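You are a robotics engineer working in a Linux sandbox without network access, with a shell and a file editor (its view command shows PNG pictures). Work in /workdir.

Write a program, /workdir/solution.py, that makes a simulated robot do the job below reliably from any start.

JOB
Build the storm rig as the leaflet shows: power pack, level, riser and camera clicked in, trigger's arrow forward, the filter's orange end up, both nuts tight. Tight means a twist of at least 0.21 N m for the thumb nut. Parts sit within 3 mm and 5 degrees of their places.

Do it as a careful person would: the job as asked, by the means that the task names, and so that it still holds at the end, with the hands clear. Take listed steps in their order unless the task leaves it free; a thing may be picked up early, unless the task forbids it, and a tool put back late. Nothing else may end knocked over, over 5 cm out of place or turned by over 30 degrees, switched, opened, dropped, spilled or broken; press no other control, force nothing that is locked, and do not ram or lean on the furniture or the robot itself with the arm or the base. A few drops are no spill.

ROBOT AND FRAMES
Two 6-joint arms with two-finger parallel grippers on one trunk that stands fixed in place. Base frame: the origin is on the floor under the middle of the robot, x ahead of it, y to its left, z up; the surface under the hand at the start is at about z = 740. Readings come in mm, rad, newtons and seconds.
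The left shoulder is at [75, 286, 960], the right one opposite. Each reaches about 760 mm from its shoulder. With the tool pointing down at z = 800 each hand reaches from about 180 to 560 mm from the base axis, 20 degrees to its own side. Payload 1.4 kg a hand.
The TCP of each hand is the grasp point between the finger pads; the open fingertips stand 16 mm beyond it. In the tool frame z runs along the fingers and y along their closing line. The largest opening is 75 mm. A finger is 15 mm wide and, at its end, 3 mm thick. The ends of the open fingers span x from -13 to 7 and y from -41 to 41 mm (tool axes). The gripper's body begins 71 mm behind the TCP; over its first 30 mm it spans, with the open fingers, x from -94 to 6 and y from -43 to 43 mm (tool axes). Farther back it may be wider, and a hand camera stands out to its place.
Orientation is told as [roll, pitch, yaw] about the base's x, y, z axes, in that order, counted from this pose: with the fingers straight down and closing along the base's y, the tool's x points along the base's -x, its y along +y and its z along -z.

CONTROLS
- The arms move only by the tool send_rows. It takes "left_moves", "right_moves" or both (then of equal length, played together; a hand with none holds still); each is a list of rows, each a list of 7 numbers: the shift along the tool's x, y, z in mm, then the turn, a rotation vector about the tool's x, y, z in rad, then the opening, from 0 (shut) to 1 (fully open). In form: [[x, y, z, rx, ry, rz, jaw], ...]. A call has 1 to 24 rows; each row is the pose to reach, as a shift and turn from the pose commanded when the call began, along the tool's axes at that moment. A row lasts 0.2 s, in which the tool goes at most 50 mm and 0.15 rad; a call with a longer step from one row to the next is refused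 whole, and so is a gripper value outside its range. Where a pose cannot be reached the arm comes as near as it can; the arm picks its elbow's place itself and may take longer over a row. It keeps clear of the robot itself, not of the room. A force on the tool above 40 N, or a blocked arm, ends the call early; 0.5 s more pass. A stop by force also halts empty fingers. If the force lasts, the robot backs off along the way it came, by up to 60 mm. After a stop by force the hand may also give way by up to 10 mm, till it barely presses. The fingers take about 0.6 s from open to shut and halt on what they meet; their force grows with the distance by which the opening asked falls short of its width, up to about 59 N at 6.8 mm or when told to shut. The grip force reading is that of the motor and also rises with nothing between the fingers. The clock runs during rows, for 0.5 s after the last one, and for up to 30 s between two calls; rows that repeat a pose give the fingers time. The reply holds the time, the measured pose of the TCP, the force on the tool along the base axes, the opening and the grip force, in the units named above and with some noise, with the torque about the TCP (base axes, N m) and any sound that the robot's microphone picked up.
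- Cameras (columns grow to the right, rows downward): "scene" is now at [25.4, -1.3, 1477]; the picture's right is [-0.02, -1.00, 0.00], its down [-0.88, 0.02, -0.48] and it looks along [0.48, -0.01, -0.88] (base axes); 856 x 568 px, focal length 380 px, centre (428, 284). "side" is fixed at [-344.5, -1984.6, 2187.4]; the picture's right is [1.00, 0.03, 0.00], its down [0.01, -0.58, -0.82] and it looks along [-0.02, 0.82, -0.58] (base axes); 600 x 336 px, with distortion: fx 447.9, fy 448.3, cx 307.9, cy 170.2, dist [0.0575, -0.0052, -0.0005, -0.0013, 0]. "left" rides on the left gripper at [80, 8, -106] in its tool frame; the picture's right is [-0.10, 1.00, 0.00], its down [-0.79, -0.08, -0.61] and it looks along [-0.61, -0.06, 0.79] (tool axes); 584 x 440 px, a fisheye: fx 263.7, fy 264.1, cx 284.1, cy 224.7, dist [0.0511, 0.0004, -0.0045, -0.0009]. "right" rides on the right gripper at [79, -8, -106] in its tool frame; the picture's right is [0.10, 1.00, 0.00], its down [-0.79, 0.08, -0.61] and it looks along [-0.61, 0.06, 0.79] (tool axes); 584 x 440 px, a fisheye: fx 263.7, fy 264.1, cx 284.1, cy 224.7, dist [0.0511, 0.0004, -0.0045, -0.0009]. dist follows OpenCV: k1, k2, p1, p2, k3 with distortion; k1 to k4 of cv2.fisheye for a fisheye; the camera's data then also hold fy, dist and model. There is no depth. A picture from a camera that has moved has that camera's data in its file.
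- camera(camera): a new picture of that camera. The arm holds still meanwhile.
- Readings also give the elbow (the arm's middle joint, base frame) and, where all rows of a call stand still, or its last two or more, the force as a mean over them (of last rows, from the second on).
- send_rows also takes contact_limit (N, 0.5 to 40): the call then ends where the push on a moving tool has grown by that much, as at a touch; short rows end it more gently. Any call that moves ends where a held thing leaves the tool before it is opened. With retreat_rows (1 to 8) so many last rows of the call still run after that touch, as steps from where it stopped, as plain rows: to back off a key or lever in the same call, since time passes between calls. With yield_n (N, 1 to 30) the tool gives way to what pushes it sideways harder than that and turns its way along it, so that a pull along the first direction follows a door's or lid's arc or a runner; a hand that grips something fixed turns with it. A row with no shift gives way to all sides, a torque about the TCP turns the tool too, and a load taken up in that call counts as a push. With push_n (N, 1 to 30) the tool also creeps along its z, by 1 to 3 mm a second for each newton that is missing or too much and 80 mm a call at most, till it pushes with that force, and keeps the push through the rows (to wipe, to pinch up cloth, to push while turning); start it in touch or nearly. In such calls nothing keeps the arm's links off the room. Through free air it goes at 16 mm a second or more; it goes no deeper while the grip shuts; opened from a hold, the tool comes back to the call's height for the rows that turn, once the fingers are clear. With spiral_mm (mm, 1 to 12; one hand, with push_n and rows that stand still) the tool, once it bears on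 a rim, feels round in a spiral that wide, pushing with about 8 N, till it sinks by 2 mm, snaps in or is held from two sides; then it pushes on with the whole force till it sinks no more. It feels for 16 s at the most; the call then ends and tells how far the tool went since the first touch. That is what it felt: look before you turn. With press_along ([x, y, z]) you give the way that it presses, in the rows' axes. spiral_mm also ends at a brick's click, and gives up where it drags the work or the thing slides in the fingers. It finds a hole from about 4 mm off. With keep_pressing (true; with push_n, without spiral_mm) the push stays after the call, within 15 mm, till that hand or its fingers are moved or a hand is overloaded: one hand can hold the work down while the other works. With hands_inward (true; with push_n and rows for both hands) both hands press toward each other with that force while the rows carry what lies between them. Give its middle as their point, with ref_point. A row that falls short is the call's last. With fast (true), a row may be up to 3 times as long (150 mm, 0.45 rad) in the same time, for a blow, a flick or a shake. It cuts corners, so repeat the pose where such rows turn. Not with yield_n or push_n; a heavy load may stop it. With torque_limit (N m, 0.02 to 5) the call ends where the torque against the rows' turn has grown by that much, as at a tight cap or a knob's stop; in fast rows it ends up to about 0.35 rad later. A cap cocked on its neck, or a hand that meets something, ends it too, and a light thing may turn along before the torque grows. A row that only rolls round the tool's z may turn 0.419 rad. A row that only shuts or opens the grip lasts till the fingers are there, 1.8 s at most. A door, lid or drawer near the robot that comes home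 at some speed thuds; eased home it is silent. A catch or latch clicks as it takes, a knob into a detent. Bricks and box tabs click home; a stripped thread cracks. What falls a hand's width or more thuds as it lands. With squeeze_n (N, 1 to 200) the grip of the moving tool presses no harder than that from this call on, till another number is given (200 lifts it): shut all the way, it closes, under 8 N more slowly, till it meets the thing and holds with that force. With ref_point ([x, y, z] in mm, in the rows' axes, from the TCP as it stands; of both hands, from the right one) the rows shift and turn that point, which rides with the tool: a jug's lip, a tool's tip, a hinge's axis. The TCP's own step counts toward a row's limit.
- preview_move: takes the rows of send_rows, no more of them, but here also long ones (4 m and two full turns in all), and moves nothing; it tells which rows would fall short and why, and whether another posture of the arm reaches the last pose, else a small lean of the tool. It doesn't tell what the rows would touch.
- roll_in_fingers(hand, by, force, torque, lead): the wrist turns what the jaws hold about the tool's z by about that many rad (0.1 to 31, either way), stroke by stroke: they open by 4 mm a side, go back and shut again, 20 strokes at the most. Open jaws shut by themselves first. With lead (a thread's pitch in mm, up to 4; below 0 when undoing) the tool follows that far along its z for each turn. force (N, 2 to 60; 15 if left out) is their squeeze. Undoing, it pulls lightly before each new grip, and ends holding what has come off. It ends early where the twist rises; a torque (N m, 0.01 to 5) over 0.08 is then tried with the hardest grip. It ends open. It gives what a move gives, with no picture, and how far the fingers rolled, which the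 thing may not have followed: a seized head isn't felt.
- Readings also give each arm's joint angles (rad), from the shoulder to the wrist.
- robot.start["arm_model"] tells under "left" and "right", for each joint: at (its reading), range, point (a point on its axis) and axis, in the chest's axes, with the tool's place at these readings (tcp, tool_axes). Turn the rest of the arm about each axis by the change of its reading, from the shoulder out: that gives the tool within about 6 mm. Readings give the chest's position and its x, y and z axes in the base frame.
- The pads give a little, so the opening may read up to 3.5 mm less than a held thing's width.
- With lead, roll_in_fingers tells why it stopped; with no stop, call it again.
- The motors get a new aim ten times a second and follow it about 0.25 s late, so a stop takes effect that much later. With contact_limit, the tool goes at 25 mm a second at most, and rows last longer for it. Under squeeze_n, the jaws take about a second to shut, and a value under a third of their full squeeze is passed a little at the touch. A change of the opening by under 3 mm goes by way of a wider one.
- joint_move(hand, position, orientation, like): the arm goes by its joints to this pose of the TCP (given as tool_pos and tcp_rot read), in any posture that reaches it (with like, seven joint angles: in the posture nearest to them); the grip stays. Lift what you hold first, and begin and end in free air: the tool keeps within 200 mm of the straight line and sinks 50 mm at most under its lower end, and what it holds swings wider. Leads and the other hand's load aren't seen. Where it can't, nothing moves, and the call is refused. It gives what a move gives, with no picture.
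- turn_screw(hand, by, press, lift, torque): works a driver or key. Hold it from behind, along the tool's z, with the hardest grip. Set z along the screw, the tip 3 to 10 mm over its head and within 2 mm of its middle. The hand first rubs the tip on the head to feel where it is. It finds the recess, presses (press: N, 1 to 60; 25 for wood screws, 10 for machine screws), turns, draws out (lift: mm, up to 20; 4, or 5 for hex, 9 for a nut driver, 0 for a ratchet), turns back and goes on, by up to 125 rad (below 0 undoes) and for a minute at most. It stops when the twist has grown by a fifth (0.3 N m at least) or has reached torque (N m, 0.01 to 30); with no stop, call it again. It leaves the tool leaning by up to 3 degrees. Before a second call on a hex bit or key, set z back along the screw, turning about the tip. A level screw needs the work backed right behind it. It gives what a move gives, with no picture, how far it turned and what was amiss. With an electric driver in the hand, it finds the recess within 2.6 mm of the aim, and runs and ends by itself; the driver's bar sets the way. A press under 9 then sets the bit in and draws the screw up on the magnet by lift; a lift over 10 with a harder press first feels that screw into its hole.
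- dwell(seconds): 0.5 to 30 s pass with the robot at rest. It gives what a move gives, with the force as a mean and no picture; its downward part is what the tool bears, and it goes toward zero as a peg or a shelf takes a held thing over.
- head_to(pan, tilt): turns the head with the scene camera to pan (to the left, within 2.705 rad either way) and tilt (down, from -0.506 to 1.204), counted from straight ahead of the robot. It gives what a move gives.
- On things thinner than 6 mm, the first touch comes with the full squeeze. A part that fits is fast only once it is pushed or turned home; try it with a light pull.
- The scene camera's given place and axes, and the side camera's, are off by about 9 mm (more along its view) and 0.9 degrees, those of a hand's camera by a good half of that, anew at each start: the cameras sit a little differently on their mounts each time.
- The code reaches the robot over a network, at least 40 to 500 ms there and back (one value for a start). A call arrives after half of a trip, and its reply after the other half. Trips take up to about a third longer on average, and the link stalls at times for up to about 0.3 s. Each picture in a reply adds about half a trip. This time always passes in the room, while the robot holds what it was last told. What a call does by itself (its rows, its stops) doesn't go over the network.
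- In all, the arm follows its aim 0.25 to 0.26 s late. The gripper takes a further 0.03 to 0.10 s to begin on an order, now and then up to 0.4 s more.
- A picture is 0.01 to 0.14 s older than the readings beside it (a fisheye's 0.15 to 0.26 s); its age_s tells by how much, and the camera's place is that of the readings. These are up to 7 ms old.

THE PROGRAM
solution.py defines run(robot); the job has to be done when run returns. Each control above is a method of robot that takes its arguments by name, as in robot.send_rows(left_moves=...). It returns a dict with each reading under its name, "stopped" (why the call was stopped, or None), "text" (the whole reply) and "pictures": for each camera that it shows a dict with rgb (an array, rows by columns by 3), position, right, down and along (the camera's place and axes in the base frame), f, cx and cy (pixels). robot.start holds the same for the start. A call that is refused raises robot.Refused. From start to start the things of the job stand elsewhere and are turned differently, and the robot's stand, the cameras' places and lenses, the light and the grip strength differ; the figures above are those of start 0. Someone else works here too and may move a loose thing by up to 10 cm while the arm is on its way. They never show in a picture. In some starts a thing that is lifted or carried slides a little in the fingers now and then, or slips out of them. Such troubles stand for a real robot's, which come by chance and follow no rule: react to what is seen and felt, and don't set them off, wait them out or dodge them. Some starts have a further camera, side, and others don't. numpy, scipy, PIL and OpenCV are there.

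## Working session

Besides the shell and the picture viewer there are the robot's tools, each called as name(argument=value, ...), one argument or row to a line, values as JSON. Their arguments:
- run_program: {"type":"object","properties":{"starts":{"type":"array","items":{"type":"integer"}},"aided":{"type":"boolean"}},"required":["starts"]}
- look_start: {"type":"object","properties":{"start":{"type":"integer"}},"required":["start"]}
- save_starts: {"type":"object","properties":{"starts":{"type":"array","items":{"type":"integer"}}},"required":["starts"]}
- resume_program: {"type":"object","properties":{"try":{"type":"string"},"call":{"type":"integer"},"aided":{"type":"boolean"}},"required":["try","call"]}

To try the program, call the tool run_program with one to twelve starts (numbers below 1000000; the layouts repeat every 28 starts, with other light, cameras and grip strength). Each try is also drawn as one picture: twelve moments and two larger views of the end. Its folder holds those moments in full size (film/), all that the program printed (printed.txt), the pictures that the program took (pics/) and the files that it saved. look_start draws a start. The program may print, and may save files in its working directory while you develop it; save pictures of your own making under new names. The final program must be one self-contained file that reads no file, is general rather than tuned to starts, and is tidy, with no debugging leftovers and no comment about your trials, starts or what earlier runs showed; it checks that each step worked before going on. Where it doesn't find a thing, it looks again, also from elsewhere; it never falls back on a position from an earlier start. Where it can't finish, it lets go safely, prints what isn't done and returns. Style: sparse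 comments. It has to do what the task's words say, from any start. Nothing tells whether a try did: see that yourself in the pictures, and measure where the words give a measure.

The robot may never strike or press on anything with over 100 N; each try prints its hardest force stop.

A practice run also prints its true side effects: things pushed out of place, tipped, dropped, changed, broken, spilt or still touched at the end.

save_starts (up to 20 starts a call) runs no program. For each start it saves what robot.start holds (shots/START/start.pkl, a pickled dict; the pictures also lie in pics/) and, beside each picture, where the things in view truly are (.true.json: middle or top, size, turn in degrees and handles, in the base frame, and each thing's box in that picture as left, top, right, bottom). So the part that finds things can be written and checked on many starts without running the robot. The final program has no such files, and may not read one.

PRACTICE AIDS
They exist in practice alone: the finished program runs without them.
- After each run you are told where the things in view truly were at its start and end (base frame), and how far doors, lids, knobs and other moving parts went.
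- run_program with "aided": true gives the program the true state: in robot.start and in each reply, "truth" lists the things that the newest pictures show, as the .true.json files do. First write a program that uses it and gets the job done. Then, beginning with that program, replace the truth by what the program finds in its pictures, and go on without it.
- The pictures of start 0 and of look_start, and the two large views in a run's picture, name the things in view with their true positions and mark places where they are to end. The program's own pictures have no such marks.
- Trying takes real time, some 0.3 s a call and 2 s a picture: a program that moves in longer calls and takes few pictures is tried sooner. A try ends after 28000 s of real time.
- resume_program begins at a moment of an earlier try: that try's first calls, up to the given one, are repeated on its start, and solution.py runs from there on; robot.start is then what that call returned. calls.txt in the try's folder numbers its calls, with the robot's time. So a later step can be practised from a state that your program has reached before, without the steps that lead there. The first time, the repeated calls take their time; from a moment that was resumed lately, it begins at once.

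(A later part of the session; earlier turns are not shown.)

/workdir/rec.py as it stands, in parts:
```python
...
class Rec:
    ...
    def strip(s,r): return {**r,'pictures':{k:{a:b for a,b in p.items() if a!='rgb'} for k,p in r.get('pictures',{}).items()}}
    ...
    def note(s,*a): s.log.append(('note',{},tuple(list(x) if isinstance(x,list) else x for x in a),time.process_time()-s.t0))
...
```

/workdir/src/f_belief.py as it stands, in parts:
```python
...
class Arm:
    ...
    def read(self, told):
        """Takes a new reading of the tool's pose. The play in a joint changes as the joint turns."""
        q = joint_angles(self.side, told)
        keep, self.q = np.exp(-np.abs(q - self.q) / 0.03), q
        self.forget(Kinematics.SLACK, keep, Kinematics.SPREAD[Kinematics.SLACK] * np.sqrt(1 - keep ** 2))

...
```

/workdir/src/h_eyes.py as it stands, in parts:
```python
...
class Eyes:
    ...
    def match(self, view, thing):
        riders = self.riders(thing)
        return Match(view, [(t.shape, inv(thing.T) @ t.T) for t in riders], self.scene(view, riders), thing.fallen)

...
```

```bash
cd /workdir && cat src/k_job.py; cat rec.py; cat tmp/x_main.py
```

```text
# ---------------------------------------------------------------- the job

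class Builder(Skills):
    def __init__(self, robot):
        super().__init__(robot)
        self.fitted, self.done, self.attempt, self.placed = {}, 0, None, None
        self.stuck, self.tries, self.vain_searches = set(), Counter(), Counter()

    def busy(self):
        return next((arm for arm in self.arms if arm.held), None)

    # -- looking round

    def tour(self):
        """Gauges both arms against the plate and has a close look at every thing."""
        self.survey()
        if not self.plate.known:
            raise Setback('the plate does not show')
        for arm in self.arms:
            for jaw in (FULL_OPENING, 30):
                arm.jaw = jaw
                self.visit([arm], self.middle(self.plate), (260, 340))
            for thing in self.loose():
                if not thing.examined and thing.kind is not LEAFLET and (thing.T[1, 3] < -40) == (arm.side > 0):
                    arm.jaw = self.rng.uniform(15, FULL_OPENING)
                    self.visit([arm], self.middle(thing))
        self.search()

    def search(self):
        """Looks with the head, and with the hands for what that does not show: first where it cannot see."""
        view = self.survey()
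        points = grid(np.arange(max(self.table[0, 0], 170) + 20, 720, 40), np.arange(*self.table[:, 1], 40), [TABLE + 10])
        need = 1 + sum(8.0 * (norm(points - t.T[:3, 3]) < 90) for t in self.things if not t.known) + np.zeros(len(points))
        for _ in range(14):
            if view:
                uv, free = view.pixel(points), np.float32(self.unexplained(view))
                need *= np.where(view.shows(uv) & (view.sample(uv, free) > 0.5), 0.15, 1)
            need *= flat_distances(self.layout(), points) > 0
            if all(t.known or t.fallen for t in self.things):
                return
            near = norm(points[:, None] - points) < 110
            best = (near @ need).argmax()
            need[near[best]] *= 0.5
            view = self.visit(self.arms, points[best], (240, 380))
            if view:
                self.find_missing(view, [0.6])

    def retrieve(self, part):
        """Looks for a part that has fallen: where the head's picture hints at it, under the hand, then all over."""
        head, fall = self.picture(), np.r_[self.middle(part)[:2], TABLE + 10]
        spots = self.odd_spots(head, part, 5)
        hints = [apply(T, part.shape.middle) for merit, T, _ in self.lying_poses(head, part, spots)[:1] if merit > 0.45]
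        rest = grid(np.arange(self.table[0, 0] + 40, 680, 150), np.arange(*self.table[:, 1], 150), [TABLE + 10])
        rest = rest[np.argsort(norm(rest - fall))[:12]]
        visited = []
        for point in [*hints, fall, fall, *spots, *rest]:
            if sum(norm(point - earlier) < 70 for earlier, _ in visited) > (point is fall):
                continue
            view = self.visit(self.arms, point, (190, 300), [eye for earlier, eye in visited if norm(point - earlier) < 70])
            if view:
                visited.append((point, view.camera.T[:3, 3]))
                guesses = self.lying_poses(view, part, self.odd_spots(view, part, 4))
                self.note('guesses', point, [(round(m, 2), apply(T, part.shape.middle).round().tolist(), round(np.degrees(lean_of(T)))) for m, T, _ in guesses[:3]])
                if guesses and guesses[0][0] > 0.33 and self.inspect(part, view, guesses):
                    return
        self.vain_searches[part] += 1

    def inspect(self, part, view, guesses):
        """Makes out from several sides how a fallen part lies."""
        part.reset(None, guesses[0][1], 3 * ADRIFT)
        point, near = self.middle(part), 110 + 1.3 * part.shape.reach
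        sights, eyes, guesses = [], [], guesses[:3]
        try:
            for again in (False, True, True):
                if again:
                    part.known = True
                    view = self.visit(self.arms, point, (near, near + 70), eyes)
                    guesses += self.lying_poses(view, part, [point - part.shape.reach / 3 * EZ * (part.kind is not POST)])[:3] if view else []
                if view:
                    sights.append((self.match(view, part), inv(view.camera.T)))
                    eyes.append(view.camera.T[:3, 3])
        finally:
            part.known = False
        if self.decide(part, sights, guesses):
            return True
        part.not_at.append(point[:2])
        return False

    # -- making room

    def pick_ways(self, part, layout):
        def chastened(found):
            return {key: cost + 1.5 * sum(part.setbacks[k] for k in key) for key, cost in found.items()}
        found = chastened(ways(pick_costs, self.arms, part.kind, part.T, layout))
        if part.kind in FILTERS and abs(part.T[2, 1]) > 0.99:
            found |= chastened(flush_ways(self.arms, part.kind, part.T, layout))
        if part.parent is None and (part.fallen or min(found.values(), default=np.inf) > 5):
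            found |= chastened(odd_ways(self.arms, part.kind, part.T, layout, self.rng))
        return found

    def easy_ways(self, kind):
        return {(arm, grip): 0 for arm in self.arms for grip in usable_grips(kind) if grip.cost < 0.2}

    def take_up(self, part, way):
        self.attempt = part, way
        self.pick(part, way)

    def shift_aside(self, part, later):
        """Sets a part where it stands clear of a later layout. False if there is no way to."""
        layout = without(self.layout(part), part)
        way, spot = stopover(part.kind, self.pick_ways(part, layout), self.easy_ways(part.kind), layout, later,
                             self.table, self.rng)
        self.note('aside', part.kind.name, way and way.cost)
        if way:
            self.take_up(part, way)
            self.put_down(way.arm, spot)
        return way is not None

    def movable(self):
        return [t for t in self.loose() if t.kind.grips and t is not self.plate and not t.fallen]

    def rig_for(self, part, plate=None):
        return rig_before(steps_of(part.kind)[-1], self.plate.T if plate is None else plate)

    def clear_the_rig(self):
        """Shifts the parts that would be hard to take once the rig has grown beside them."""
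        for part in self.movable():
            rig, case = self.rig_for(part), (self.arms, part.kind, part.T)
            if (self.tries[part, self.plate] < 2 and np.isinf(pick_cost(*case, rig, True))
                    and pick_cost(*case, rig) > pick_cost(*case, {}) + 0.3):
                self.tries[part, self.plate] += self.shift_aside(part, rig)

    def get_at(self, part):
        """Draws a part nearer, or shifts a neighbour that bars the way to it. False if neither helps."""
        kind, layout = part.kind, without(self.layout(part), part)
        if part.parent is None and (part.fallen or kind.top and kind.top[2] < 20) and self.tries[part] < 5:
            way, shift = drag_plan(self.arms, part, layout, self.table, self.rng)
            if way:
                self.note('drag', kind.name, shift, way.cost)
                self.attempt = part, way
                self.tries[part] += 1
                self.drag(part, way, shift)
                return True
        now = min(self.pick_ways(part, layout).values(), default=np.inf)
        for other in sorted(self.movable(), key=lambda t: -t.shape.reach):
            if other is not part and norm(other.T[:3, 3] - part.T[:3, 3]) < 350 and self.tries[part, other] < 2:
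                found = self.pick_ways(part, without(layout, other))
                if min(found.values(), default=np.inf) < now - 0.7:
                    self.tries[part, other] += 1
                    if self.shift_aside(other, {**self.rig_for(other), **lane(min(found, key=found.get)[0], part.T)}):
                        return True
        return False

    def place_plate(self):
        plate = self.plate
        if self.busy():
            self.put_back(self.busy())
        goal, blockers = plate_plan(self.arms, plate, self.layout(), self.table, set(self.movable()) - self.stuck)
        self.note('plate', plate.T[:2, 3], np.degrees(yaw_of(plate.T)), goal[:2, 3], np.degrees(yaw_of(goal)), [t.kind.name for t in blockers])
        swept = {Ghost(PLATE.shape, i): (T, 10) for i, T in enumerate(slide(plate.T, goal, 6))}
        for part in blockers:
            if not (part.known and self.shift_aside(part, {**swept, **self.rig_for(part, goal)})):
                self.stuck |= {part} if part.known else set()
                raise Setback(f'the {part.kind.name} cannot be shifted')
        if max(gap(plate.T, goal) * np.array([1, 100])) > 5:
            way = plate_way(self.arms, plate, slide(plate.T, goal, 9), self.layout())
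            if way is None:
                raise Setback('the plate cannot be slid into reach')
            self.slide_plate(way, goal)
            if max(gap(plate.T, goal) * np.array([1, 200])) > 20:
                raise Setback('the plate did not follow the hand')
        self.placed = plate.T

    # -- the steps

    def seat_of(self, step):
        kind, under, at = STEPS[step]
        return Seat(self.plate if under is None else self.fitted[under], pose(at), kind.entry, kind.drop)

    def candidates(self, step):
        """The parts that may serve for a step; one that sits badly on the rig comes first."""
        parts = [t for t in self.present() if t.kind is STEPS[step][0] and t not in self.fitted.values()]
        return [t for t in parts if t.rides_on(self.plate)] or parts

    def seat_ways(self, step, part):
        base, at, _, _ = self.seat_of(step)
        return ways(seat_costs, self.arms, part.kind, base.T @ at, without(self.layout(base), part), True)

    def passing(self, part, first, second):
        """A meeting of the hands that leads on: to a `second` way, to one that can right the part, or to any."""
        kind, layout = part.kind, without(self.layout(), part)
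        grips = usable_grips(kind) + any_grips(kind)
        takers = {(arm, grip): grip.cost + cost for grip, cost in zip(grips, cost_to_go(kind, grips))
                  for arm in self.arms if cost < STAGE + PASSING}
        plan = meeting(kind, first, {**takers, **second}, layout, self.table, self.rng)
        if plan is None:
            goals = sorted(second, key=second.get)[:8]
            helpers = {(self.other(arm), grip): PASSING + grip.cost for grip in grips[-150:] for arm, goal in goals
                       if hand_gap(grip, goal) > HANDS_APART + 3}
            plan = meeting(kind, first, helpers, layout, self.table, self.rng)
        return plan

    def onward(self, part, first, second, limit=np.inf):
        """The best way on from the `first` ways to the `second`, by a spot on the table or by a meeting of the hands."""
        kind, layout, best = part.kind, without(self.layout(part), part), (limit, None, None)
        least = min(first.values(), default=np.inf) + min(second.values(), default=np.inf)
        for rest, cost, links in sorted(zip(kind.rests, *righting(kind)), key=lambda item: item[1]):
            if least + 2 + cost < best[0]:
                takers = {(arm, grip): cost + grip.cost for arm in self.arms for grip in links} if cost else second
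                way, spot = stopover(kind, first, takers, layout, {}, self.table, self.rng, rest)
                best = min(best, (way.cost + 2, way, spot) if way else best, key=lambda option: option[0])
        if least + PASSING + 4 < best[0]:
            plan = self.passing(part, first, second)
            best = min(best, (plan.cost + PASSING, plan.give, plan) if plan else best, key=lambda option: option[0])
        return best

    def choose(self, step):
        """The part to take for a step, how, and what to do with it if it has to be gripped anew."""
        options = []
        for part in self.candidates(step):
            first, second = self.pick_ways(part, without(self.layout(part), part)), self.seat_ways(step, part)
            way = best_way(first, second)
            if way:
                options.append((way.cost, way, None, part))
            if way is None or way.cost > 4 and part.kind not in RACKED:
                options.append((*self.onward(part, first, second, way.cost if way else np.inf), part))
        return min((option for option in options if option[1]), key=lambda option: option[0], default=[None] * 4)[1:]

    def take_for(self, step):
        name = STEPS[step][0].name
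        if not self.candidates(step):
            raise Setback(f'no {name} is in sight')
        way, then, part = self.choose(step)
        if way:
            self.note('step', step, name, way.arm.name, np.degrees(lean_of(part.T @ way.grip.T @ TOOL_DOWN)).round(), round(way.cost, 1), then is not None)
            self.take_up(part, way)
            self.hand_on(way.arm, then)
        elif not any(self.get_at(part) for part in self.candidates(step)):
            for part in self.candidates(step):
                if part.fallen:
                    part.question()
            raise Setback(f'there is no way to bring a {name} to its place')

    def hand_on(self, arm, then):
        if isinstance(then, Meeting):
            self.note('pass', arm.held.kind.name, then.take.arm.name, then.T[:3, 3], round(then.cost, 1), then.take.grip.fine)
            self.pass_on(then)
        elif then is not None:
            self.note('down', round(np.degrees(lean_of(then))))
            self.put_down(arm, then)

    def regrip(self, arm, step):
        """Sets the held part down to take it anew, or passes it to the other hand."""
        then = self.onward(arm.held, {(arm, self.actual_grip(arm)): 0}, self.seat_ways(step, arm.held))[2]
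        if then is None:
            raise Setback(f'the {arm.held.kind.name} cannot be gripped anew')
        self.hand_on(arm, then)

    def fetch(self, step):
        """Gets the step's part into a hand, with a grip that serves at its seat."""
        kind, (base, at, _, _) = STEPS[step][0], self.seat_of(step)
        if not self.busy():
            self.clear_the_rig()
        for _ in range(9):
            arm = self.busy()
            if arm is None:
                self.take_for(step)
            elif arm.held.kind is not kind or arm.failures > 1:
                self.put_back(arm)
            elif arm.grip.fine and np.isfinite(seat_costs(arm, self.actual_grip(arm), kind, base.T @ at, self.layout(base), 0).min()):
                return arm
            else:
                self.regrip(arm, step)
        raise Setback(f'the {kind.name} cannot be gripped as its place asks')

    def put_back(self, arm):
        """Returns the held part to its stand, to a free spot on the table, or to where it lay."""
        part, kind, grip = arm.held, arm.held.kind, self.actual_grip(arm)
        if kind in RACKED:
            stand, local = part.rack
            if grip.fine and np.isfinite(pick_costs(arm, grip, kind, stand.T @ local, self.layout(stand), 0).min()):
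                return self.insert(arm, Seat(stand, local, (kind.lift - 8) * EZ, 0.0))
            return self.put_down(arm, part.haunts[0])
        spot = stopover(kind, {(arm, grip): 0}, self.easy_ways(kind), self.layout(part), self.rig_for(part),
                        self.table, self.rng)[1]
        self.put_down(arm, part.haunts[0] if spot is None else spot)

    def hover(self, part, step):
        """Brings an empty hand over a part that lies in its seat."""
        seat, found = self.seat_of(step), self.seat_ways(step, part)
        if not found:
            raise Setback(f'no hand can get at the {part.kind.name}')
        arm, grip = min(found, key=found.get)
        twin = self.best_twin(seat_costs, arm, grip, part.kind, seat.base.T @ seat.at, without(self.layout(seat.base), part))
        self.go(arm, backed(raised(seat.base.T @ seat.at, max(0, short_of(seat, part))) @ twin @ grip.T, NUT_BACK_OFF + 15))
        self.catch = None
        return arm

    def adopt(self, part, step):
        """Takes a part that has fallen into its seat as put there."""
        arm, seat = self.hover(part, step), self.seat_of(step)
        doubtful = short_of(seat, part) > 2
        self.set_seated(part, seat)
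        self.finish(arm, part, seat, doubtful)

    def relatch(self):
        """Presses the camera's stack home again, since one of its catches has been heard to open."""
        step = max(step for step in self.fitted if STEPS[step][0] in (CAMERA, TRIGGER))
        self.press_home(self.hover(self.fitted[step], step), self.fitted[step], True)
        if self.sprung:
            raise Setback('the camera and its riser do not click in again')

    def do_step(self, step):
        if step <= steps_of(RISER)[0] and max(gap(self.plate.T, self.placed) * np.array([1, 200])) > 18:
            self.place_plate()
        if self.sprung and steps_of(CAMERA)[0] < step <= steps_of(ROOF)[0] and not self.busy():
            self.relatch()
        seat = self.seat_of(step)
        if not (step in self.fitted and self.fitted[step].known):
            self.fitted.pop(step, None)
            part = next((t for t in self.candidates(step) if t.fallen and t.parent is None and lies_in(seat, t)), None)
            if part and not self.busy() and self.seat_ways(step, part):
                self.adopt(part, step)
            else:
                arm = self.fetch(step)
                part = arm.held
                self.insert(arm, seat)
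            self.fitted[step] = part
        if STEPS[step][0] is NUT:
            self.screw(self.fitted[step], seat)

    # -- setbacks

    def withdraw(self, arm):
        if not arm.held and arm.opening > arm.jaw + 1.5:
            self.set_jaw(arm, min(arm.opening + 10, FULL_OPENING))
        if clearance(arm, arm.q[None], arm.opening, self.obstacles(arm))[0][0] < 12:
            self.back_off(arm, 30)
        self.park(arm)

    def recover(self, thorough):
        """Takes the hands away and looks at everything. `thorough`: what is missing may have been knocked over."""
        if self.busy():
            self.busy().failures += 1
            self.survey()
            return
        if self.attempt:
            part, way = self.attempt
            part.setbacks.update([way.arm, way.grip])
            if part.known and part not in self.fitted.values() and (part.fallen or part.setbacks.total() == 6):
                part.question()
        self.attempt = None
        for arm in self.arms:
            self.withdraw(arm)
        self.search()
        for part in self.things:
            if not part.known and part.kind.rests and (part.fallen or thorough) and self.vain_searches[part] < 3:
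                self.retrieve(part)

    def persist(self, action, *arguments, tries=9):
        for attempt in range(tries):
            try:
                if attempt:
                    self.recover(attempt > 1)
                action(*arguments)
                self.attempt = None
                return
            except (Setback, ValueError, IndexError) as setback:
                self.note('trace', '' if isinstance(setback, Setback) else traceback.format_exc()[-700:])
                print(f'Setback: {setback}.')
        raise Setback('too many setbacks')

    def build(self):
        self.swing_clear()
        self.persist(self.tour)
        self.persist(self.place_plate)
        for step in range(len(STEPS)):
            self.persist(self.do_step, step)
            self.done += 1

    def leave(self):
        """Lets go of what a hand still holds and takes both hands clear."""
        for arm in self.arms:
            for action in (self.put_back, self.put_back, self.release, self.withdraw, self.withdraw):
                try:
                    if arm.held or action == self.withdraw:
                        action(arm)
                except Setback as setback:
                    print(f'Setback: {setback}.')

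    def release(self, arm):
        lowest = apply(arm.held.T, arm.held.shape.skin)[:, 2].min()
        try:
            self.straight(arm, raised(arm.T, TABLE - lowest - 3), 5, contact_limit=5)
        finally:
            self.let_go(arm, 8)


def run(robot):
    builder = Builder(robot)
    try:
        builder.build()
    except Setback as setback:
        print(f'Stopped: {setback}.')
    builder.leave()
    left = [kind.name for kind, _, _ in STEPS[builder.done:]]
    print('Not done: ' + ', '.join(left) + '.' if left else 'The storm rig is built.')


import sys, pickle, time, traceback, base64, zlib, io
np.set_printoptions(precision=1,suppress=True,linewidth=200)
class Rec:
    def __init__(s,robot): s.r=robot; s.start=robot.start; s.Refused=robot.Refused; s.log=[('start',{},s.strip(robot.start),0)]; s.t0=time.process_time(); s.last=robot.start; s.n=0
    def strip(s,r): return {**r,'pictures':{k:{a:b for a,b in p.items() if a!='rgb'} for k,p in r.get('pictures',{}).items()}}
    def __getattr__(s,name):
        def f(**kw):
            try: r=getattr(s.r,name)(**kw)
            except s.Refused as e: s.log.append((name,kw,{'refused':str(e)},time.process_time()-s.t0)); raise
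            s.n+=1; s.log.append((name,kw,s.strip(r),time.process_time()-s.t0)); s.last={**s.last,**r}; return r
        return f
    def note(s,*a): s.log.append(('note',{},tuple(list(x) if isinstance(x,list) else x for x in a),time.process_time()-s.t0))
_run=run
def run(robot):
    R=Rec(robot); globals()['print']=lambda *a:R.note('PRINT',*a)
    try: main(R)
    except Exception: R.note('CRASH',traceback.format_exc()[-900:] if not isinstance(sys.exc_info()[1],Setback) else sys.exc_info()[1].args)
    finally:
        del globals()['print']; pickle.dump(R.log,open('calls.pkl','wb'))
        print('cpu %.0f calls %d'%(time.process_time()-R.t0,R.n),[str(l[2])[:200] for l in R.log if l[0]=='note' and l[2][0] not in('mark','state')][-1:])
KINDS={k.name:k for k in (PLATE,LEVEL,PACK,WEIGHT,RISER,CAMERA,TRIGGER,HOLDER,DARK_FILTER,TALL_FILTER,POST,ROOF,NUT)}
ALLK={**KINDS,**{k.name:k for k in (FILTER_STAND,POST_STAND,LEAFLET)}}
class _P(pickle.Pickler):
    def persistent_id(s,o):
        if isinstance(o,Kind): return 'K'+o.name
        if isinstance(o,Shape): return 'S'+[n for n,k in ALLK.items() if k.shape is o][0]
        if type(o).__name__ in('Rec','Still','Mock'): return 'R'
        if isinstance(o,type) and o.__name__ in ('Seat','Builder','Belief','Arm','Frame','Thing','Kinematics','Grip','Way'): return 'C'+o.__name__
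def freeze(E):
    f=io.BytesIO(); _P(f).dump(E); return zlib.compress(f.getvalue())
def thaw(b,R=None):
    u=pickle.Unpickler.__new__(_U); u.__init__(io.BytesIO(zlib.decompress(b))); u.R=R; E=u.load()
    if isinstance(E,Builder) and getattr(E,'placed',None) is None: E.placed=E.plate.T
    if isinstance(E,Builder) and not hasattr(E,'tries'): E.tries=Counter()
    return E
class _U(pickle.Unpickler):
    def persistent_load(s,p): return s.R if p=='R' else ALLK[p[1:]] if p[0]=='K' else ALLK[p[1:]].shape if p[0]=='S' else globals()[p[1:]]
Arm.aim=np.eye(4); Thing.front=0.; Thing.fallen=False; Thing.misses=0; Thing.haunts=[]; Arm.failures=0; Arm.sure=True
def _short(t): return t.kind.name.split()[-1][:4] if isinstance(t,Thing) else 'F'
if not hasattr(Eyes,'note'):
    Eyes.note=lambda s,*a: s.robot.note(*a) if hasattr(s.robot,'note') else None
    _fit0,_track0,_look0,_find0,_pic0=Eyes.fit,Eyes.track,Eyes.look,Eyes.find,Eyes.picture
    TR=[]
    def _fit(s,m,M,S,turns=None):
        f=_fit0(s,m,M,S,turns); sh=untwist(inv(M)@f.M); s.lastfit=f'{f.merit:.2f}/{sh@np.linalg.solve(S,sh):.0f}'; return f
    def _track(s,v,t,*a,**k):
        s.lastfit=''; x=_track0(s,v,t,*a,**k)
        if s.lastfit: TR.append({True:'',False:'!',None:'?'}[x]+_short(t)+s.lastfit)
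        return x
    def _find(s,v,t,*a,**k):
        T=t.T; was=t.known; x=_find0(s,v,t,*a,**k)
        if x and was: TR.append(f'FOUND {_short(t)} {norm(T[:3,3]-t.T[:3,3]):.0f}mm {np.degrees(gap(T,t.T)[1]):.0f}deg')
        elif not was: TR.append(('+' if x else '-')+_short(t))
        return x
    def _pic(s,arm=None):
        if isinstance(s.robot,Rec): s.note('state',freeze(s))
        return _pic0(s,arm)
    def _wrap(f,tag):
        def g(s,*a,**k):
            TR.clear(); x=f(s,*a,**k); s.note(tag,' '.join(TR)); return x
        return g
    Eyes.fit,Eyes.track,Eyes.find,Eyes.picture=_fit,_track,_find,_pic
    Eyes.look,Eyes.survey=_wrap(Eyes.look,'look'),_wrap(Eyes.survey,'survey')
    _do0=Builder.do_step
    def _do(s,step):
        if isinstance(s.robot,Rec): s.note('mark',step,s.robot.n,freeze(s))
        return _do0(s,step)
    Builder.do_step=_do
    Skills.see_held=_wrap(Skills.see_held,'held')
def from_truth(E,truth,sd=6):
    T={}
    for t in truth: T.setdefault(t['name'],[]).append(t)
    for th in E.things:
        k=th.kind
        if k in IN_STANDS:
            ms=[t for kk,_ in IN_STANDS[k] for t in T.get(kk.name,[])]
            if ms: th.reset(None,standing(*np.mean([m['centre'][:2] for m in ms],0),-PI/2),on_table(sd,.05)); th.known=True
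        elif th.parent is None and T.get(k.name):
            t=T[k.name].pop(); th.reset(None,standing(*t['centre'][:2],np.radians(t['yaw']))@pose(-k.shape.middle*(1,1,0)),on_table(sd,.05)); th.known=True
Eyes.catch=None; Eyes.sprung=False
Arm.borne=False
def main(R): _run(R)
```

```bash
cd /workdir && cp -r src src_037pre && awk 'length>120 && !/self.note\(/ {print FILENAME":"FNR": "length}' src/*.py | wc -l; grep -n "measure\|\bEX\b" tmp/*.py rec.py dev.py show.py | grep -v "^tmp/x_" | cut -c1-120 | head -20; cat tmp/mo.sh; cat tmp/ed.py; which black ruff flake8 pyflakes pycodestyle autopep8 yapf; python --version; nproc
```

```text
50
tmp/mock.py:36:        if norm(s.middle(t)-arm.camera.T[:3,3])<330+2*t.shape.reach: s.belief.measure(s.belief.relation(t
tmp/u1.py:5:E.shove(arm,-EX)
dev.py:21:    a=unit(c); D=np.linalg.norm(c); u=unit(-EX+a[0]*a) if view.fisheye is not None else unit(EX-a[0]*a); v=np.
cd /workdir; a=(); b=(); i=0; for s in "$@"; do if (( i%2 )); then b+=($s); else a+=($s); fi; i=$((i+1)); done
python tmp/mock.py ${a[@]} > tmp/mo_a.txt 2>&1 & python tmp/mock.py ${b[@]} > tmp/mo_b.txt 2>&1; wait; cat tmp/mo_a.txt tmp/mo_b.txt | uniq | cut -c1-260
def sub(f,a,b,n=1):
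    f=[x for x in __import__('glob').glob('/workdir/src/'+f+'*')][0] if len(f)==1 else f
    s=open(f).read(); assert s.count(a)>=1,(f,a); open(f,'w').write(s.replace(a,b) if n==0 else s.replace(a,b,n))
def between(f,a,b,new):
    """replace from the start of a up to (not including) b"""
    f=[x for x in __import__('glob').glob('/workdir/src/'+f+'*')][0] if len(f)==1 else f
    s=open(f).read(); i=s.index(a); j=s.index(b,i+len(a)) if b else len(s); open(f,'w').write(s[:i]+new+s[j:])
Python 3.13.15
2which: no black in (/usr/local/sbin:/usr/local/bin:/usr/sbin:/usr/bin:/sbin:/bin)
which: no ruff in (/usr/local/sbin:/usr/local/bin:/usr/sbin:/usr/bin:/sbin:/bin)
which: no flake8 in (/usr/local/sbin:/usr/local/bin:/usr/sbin:/usr/bin:/sbin:/bin)
which: no pyflakes in (/usr/local/sbin:/usr/local/bin:/usr/sbin:/usr/bin:/sbin:/bin)
which: no pycodestyle in (/usr/local/sbin:/usr/local/bin:/usr/sbin:/usr/bin:/sbin:/bin)
which: no autopep8 in (/usr/local/sbin:/usr/local/bin:/usr/sbin:/usr/bin:/sbin:/bin)
which: no yapf in (/usr/local/sbin:/usr/local/bin:/usr/sbin:/usr/bin:/sbin:/bin)
```

```bash
cd /workdir && cat > tmp/wrap.py <<'EOF'
"""wraps lines >120 at the shallowest bracket depth; checks that the AST is unchanged"""
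import ast,glob,re
def cands(line):
    stack=[];out=[];q=None
    for i,c in enumerate(line):
        if q:
            if c==q:q=None
            continue
        if c in '\'"': q=c
        elif c in '([{': stack.append(i)
        elif c in ')]}':
            if stack: stack.pop()
        elif c==' ' and stack:
            rest=line[i+1:]
            kind=0 if rest.startswith('for ') else 0.3 if rest.startswith('if ') else 0.5 if line[i-1]==',' else 0.7 if re.match(r'(and|or|\+|-|\*|@|&) ',rest) else None
            if kind is not None: out.append((len(stack)+kind,i,stack[-1]+1))
    return out
for f in sorted(glob.glob('src/*.py')):
    src=open(f).read(); new=[]
    for n,line in enumerate(src.split('\n'),1):
        if len(line)>120 and 'self.note(' not in line:
            ok=[(d,-i,ind) for d,i,ind in cands(line) if i<=120 and ind+len(line)-i-1<=120 and (d<2 or 1)]
            if ok and min(ok)[0]<2 and not line.strip().startswith('"""'):
                d,i,ind=min(ok); i=-i
                new+= [line[:i],' '*ind+line[i+1:]]; print('W',f,n); print(new[-2]); print(new[-1]); continue
            print('MANUAL',f,n); print(line)
        new.append(line)
    out='\n'.join(new)
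    assert ast.dump(ast.parse(('class A:\n' if 0 else '')+out))==ast.dump(ast.parse(src))
    open(f,'w').write(out)
EOF
python tmp/wrap.py
```

```text
MANUAL src/b_shape.py 90
                rows.append(np.hstack([P, *(np.broadcast_to(c, P.shape) for c in rest[:3]), np.full((len(P), 1), rest[3])]))
W src/d_view.py 160
        index = thinned(index[first_hits(scene, unit(X[index]), 0.3)[0] > norm(X[index]) - 0.5 - 1.5 * fillet[index]],
                        most)
MANUAL src/d_view.py 185
        """The share of the parts that is in sight, and how well its colours agree. Near the hand it may lie in shadow."""
MANUAL src/d_view.py 193
        """From -1 to 1: how the picture sides with M against N, or against no subject, where their colours differ widely."""
W src/e_arm.py 33
                     np.arccos(np.clip(M[..., 1, 1], -1, 1)), np.arctan2(side * M[..., 1, 0],
                                                                         -side * M[..., 1, 2])], -1)
W src/g_plan.py 146
        (a, i, m), (b, j, n) = (next(zip(*shape.cast(apply(T, 200 * way), -way[None] @ T[:3, :3].T)))
                                for way in (EY, -EY))
W src/g_plan.py 157
             @ pose(point,
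                    np.roll(np.eye(3), axis - 1, 0)) @ spin(2, PI * rng.integers(2)) @ spin(1, rng.uniform(-PI, PI)))
MANUAL src/g_plan.py 168
    """Grips from edge to edge for a filter that lies flat. It is as wide as the jaws open, so they end just above it."""
W src/g_plan.py 178
    found = {(arm, grip): pick_costs(arm, grip.closing(), kind, T, layout).min() for arm in arms
             for grip in flush_grips(kind)}
W src/g_plan.py 185
    picks, wobble = rng.integers(len(bases), size=count), rng.uniform(-1, 1,
                                                                      (count, 5)) * rng.uniform(size=(count, 1)) ** 0.5
W src/g_plan.py 199
        lowest = (up[..., :3] @ balls[:, :3].T - balls[:, 3]).min(-1) + up[...,
                                                                           3] - np.abs(up[..., 1]) * open_for(grip) / 2
W src/g_plan.py 213
            fit = [replace(g, cost=g.cost + 3 * max(1 - room / 12, 0) ** 2)
                   for g, room in zip(grips, onward[rest]) if room > 2.5]
W src/g_plan.py 221
    return STAGE + np.where(headroom(kind, grips, kind.rests) > 2.5, righting(kind)[0][:, None],
                            np.inf).min(0, initial=PASSING)
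W src/g_plan.py 279
    return (np.abs(X[..., 2] - TABLE) / 60) ** 1.5 + 3 * (flat_distances(layout, X) < 15) + np.clip(12 + beyond / 5, 0,
                                                                                                    25)
W src/g_plan.py 284
    x, y = rng.uniform(np.maximum(table[0], (200, -800)), np.minimum(table[1], (620, 800)),
                       (int(count * (8 + kind.shape.reach / 5)), 2)).T
W src/g_plan.py 379
    hooks = sorted((cost + lean[i], k, i) for k, arm in enumerate(arms)
                   for i, cost in zip(*roomy(arm, T @ tools, 0, layout)))
W src/g_plan.py 409
    near = ends[rng.integers(2, size=count)] + rng.uniform(size=(count, 1)) * (rng.normal(size=(count, 6)) * 0.2
                                                                               - (0, 0.6, 0, -0.3, 0, 0))
W src/g_plan.py 432
        scaled, edges = nodes * (1, 1, 0.8, 0.5, 0.5,
                                 0.4) + 1e-9 * rng.normal(size=nodes.shape), np.triu_indices(len(nodes), 1)
MANUAL src/g_plan.py 474
    return {Ghost(Shape([box(GREY, (-80, 300), 220, (0, 1))], 50), -1): (standing(*T[:2, 3], np.arctan2(line[1], line[0])), 0)}
W src/g_plan.py 491
        return {t: (T @ inv(plate.T) @ P if t.rides_on(plate) else P, doubt)
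                for t, (P, doubt) in layout.items() if t is not plate}
MANUAL src/g_plan.py 529
        cost += pairing_cost(*([np.array([found.get(key, 25) for key in keys]) for found in side] for side in (picks, seats)))
MANUAL src/g_plan.py 538
    play = np.min([np.max([wrist_play(arm, poses @ place_on_plate(step)) for arm in arms], 0) for step in steps_of(NUT)], 0)
W src/g_plan.py 545
    cost[moved
         & (np.minimum(corners - np.maximum(table[0], (195, -1000)), table[1] - corners).min((1, 2)) < 0)] = np.inf
MANUAL src/h_eyes.py 10
IN_STANDS = {FILTER_STAND: [(DARK_FILTER, pose((0, -20.5, 5)) @ spin(0, 0.03)), (TALL_FILTER, pose((0, 20.5, 5)) @ spin(0, 0.03))],
W src/h_eyes.py 94
        scene = [(t.shape, to_camera @ t.T)
                 for t in self.present() if t not in apart] + [(SHELF, to_camera @ pose((7, 0, 0)))]
W src/h_eyes.py 130
        self.belief.correct(self.belief.relation(frame, view.camera), fit.spread, untwist(inv(fit.prior) @ fit.M),
                            after)
MANUAL src/h_eyes.py 350
        busy = norm(view.sample(uv, cv2.morphologyEx(view.tones, cv2.MORPH_GRADIENT, np.ones((3, 3))))).reshape(own.shape)
W src/h_eyes.py 354
        blur = np.median(thing.shape.hi
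                         - thing.shape.lo) * view.f[0] / np.median(depth[np.argsort(away)[:50]]) / 9 + 0.5
W src/h_eyes.py 359
            spots.append(X[i] + rays[i] / min(rays[i, 2], -0.4) * np.min(thing.shape.hi - thing.shape.lo) / 2
                         * (1, 1, 0))
MANUAL src/i_hands.py 27
        """The things that no hand holds, with their doubt against `base` or the plate, and where lost ones may stand."""
W src/i_hands.py 34
        return {**self.layout(base), **body(other, other.q, other.opening),
                **({other.held: (other.held.T, 3)} if other.held else {})}
W src/i_hands.py 135
        screens = {thing: (T, 0)
                   for thing, (T, _) in layout.items() if thing in self.present() and thing is not self.other(arm).held}
MANUAL src/i_hands.py 142
        """Looks at a point with a hand's camera, from the side `face` and not from that of `eyes`. None if no arm can."""
W src/i_hands.py 147
        options = [(arm, q) for arm in arms
                   for q in self.viewpoints(arm, point, *span, self.layout())[:30 if eyes else 6]]
W src/j_skills.py 155
            hold = self.best_twin(pick_costs, arm, grip.closing(), kind, part.T,
                                  without(self.layout(part), part)) @ grip.T
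W src/j_skills.py 183
        things, table, _ = clearance(arm, arm.kin.joints(self.tool_for(arm, spot))[None], arm.opening,
                                     self.layout(part))
W src/j_skills.py 184
        if min(flat_distances(self.layout(part), apply(spot, part.shape.skin)).min() + 2, things[0] + 6,
               table[0] + 4) < 0:
MANUAL src/j_skills.py 209
        """The plate is too heavy to carry: the hand takes half of its weight and slides it. The arm gives like a spring."""
W src/j_skills.py 246
        part.reset(None, pose((arm.T - start)[:3, 3] * (1, 1, 0)) @ part.T,
                   adjoint(inv(pose(R=part.T[:3, :3]))) * on_table(10, 0.2))
MANUAL src/j_skills.py 258
        """Slides the held part sideways into its seat. Force would wedge it or tip the rig: the hand leads it, rocking."""
W src/j_skills.py 356
                verdicts.append(self.track(view, part)
                                and bool(self.match(view, part).favour(inv(view.camera.T) @ part.T) > -0.3))
W src/j_skills.py 415
        arm, yaws = max(((arm, self.stroke_range(arm, nut, seat, grip)) for arm in self.arms),
                        key=lambda way: len(way[1]))
W src/k_job.py 32
        points = grid(np.arange(max(self.table[0, 0], 170) + 20, 720, 40), np.arange(*self.table[:, 1], 40),
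                      [TABLE + 10])
W src/k_job.py 33
        need = 1 + sum(8.0 * (norm(points - t.T[:3, 3]) < 90)
                       for t in self.things if not t.known) + np.zeros(len(points))
W src/k_job.py 59
            view = self.visit(self.arms, point, (190, 300),
                              [eye for earlier, eye in visited if norm(point - earlier) < 70])
MANUAL src/k_job.py 78
                    guesses += self.lying_poses(view, part, [point - part.shape.reach / 3 * EZ * (part.kind is not POST)])[:3] if view else []
MANUAL src/k_job.py 204
        """The best way on from the `first` ways to the `second`, by a spot on the table or by a meeting of the hands."""
MANUAL src/k_job.py 270
            elif arm.grip.fine and np.isfinite(seat_costs(arm, self.actual_grip(arm), kind, base.T @ at, self.layout(base), 0).min()):
W src/k_job.py 294
        twin = self.best_twin(seat_costs, arm, grip, part.kind, seat.base.T @ seat.at,
                              without(self.layout(seat.base), part))
W src/k_job.py 295
        self.go(arm,
                backed(raised(seat.base.T @ seat.at, max(0, short_of(seat, part))) @ twin @ grip.T, NUT_BACK_OFF + 15))
```

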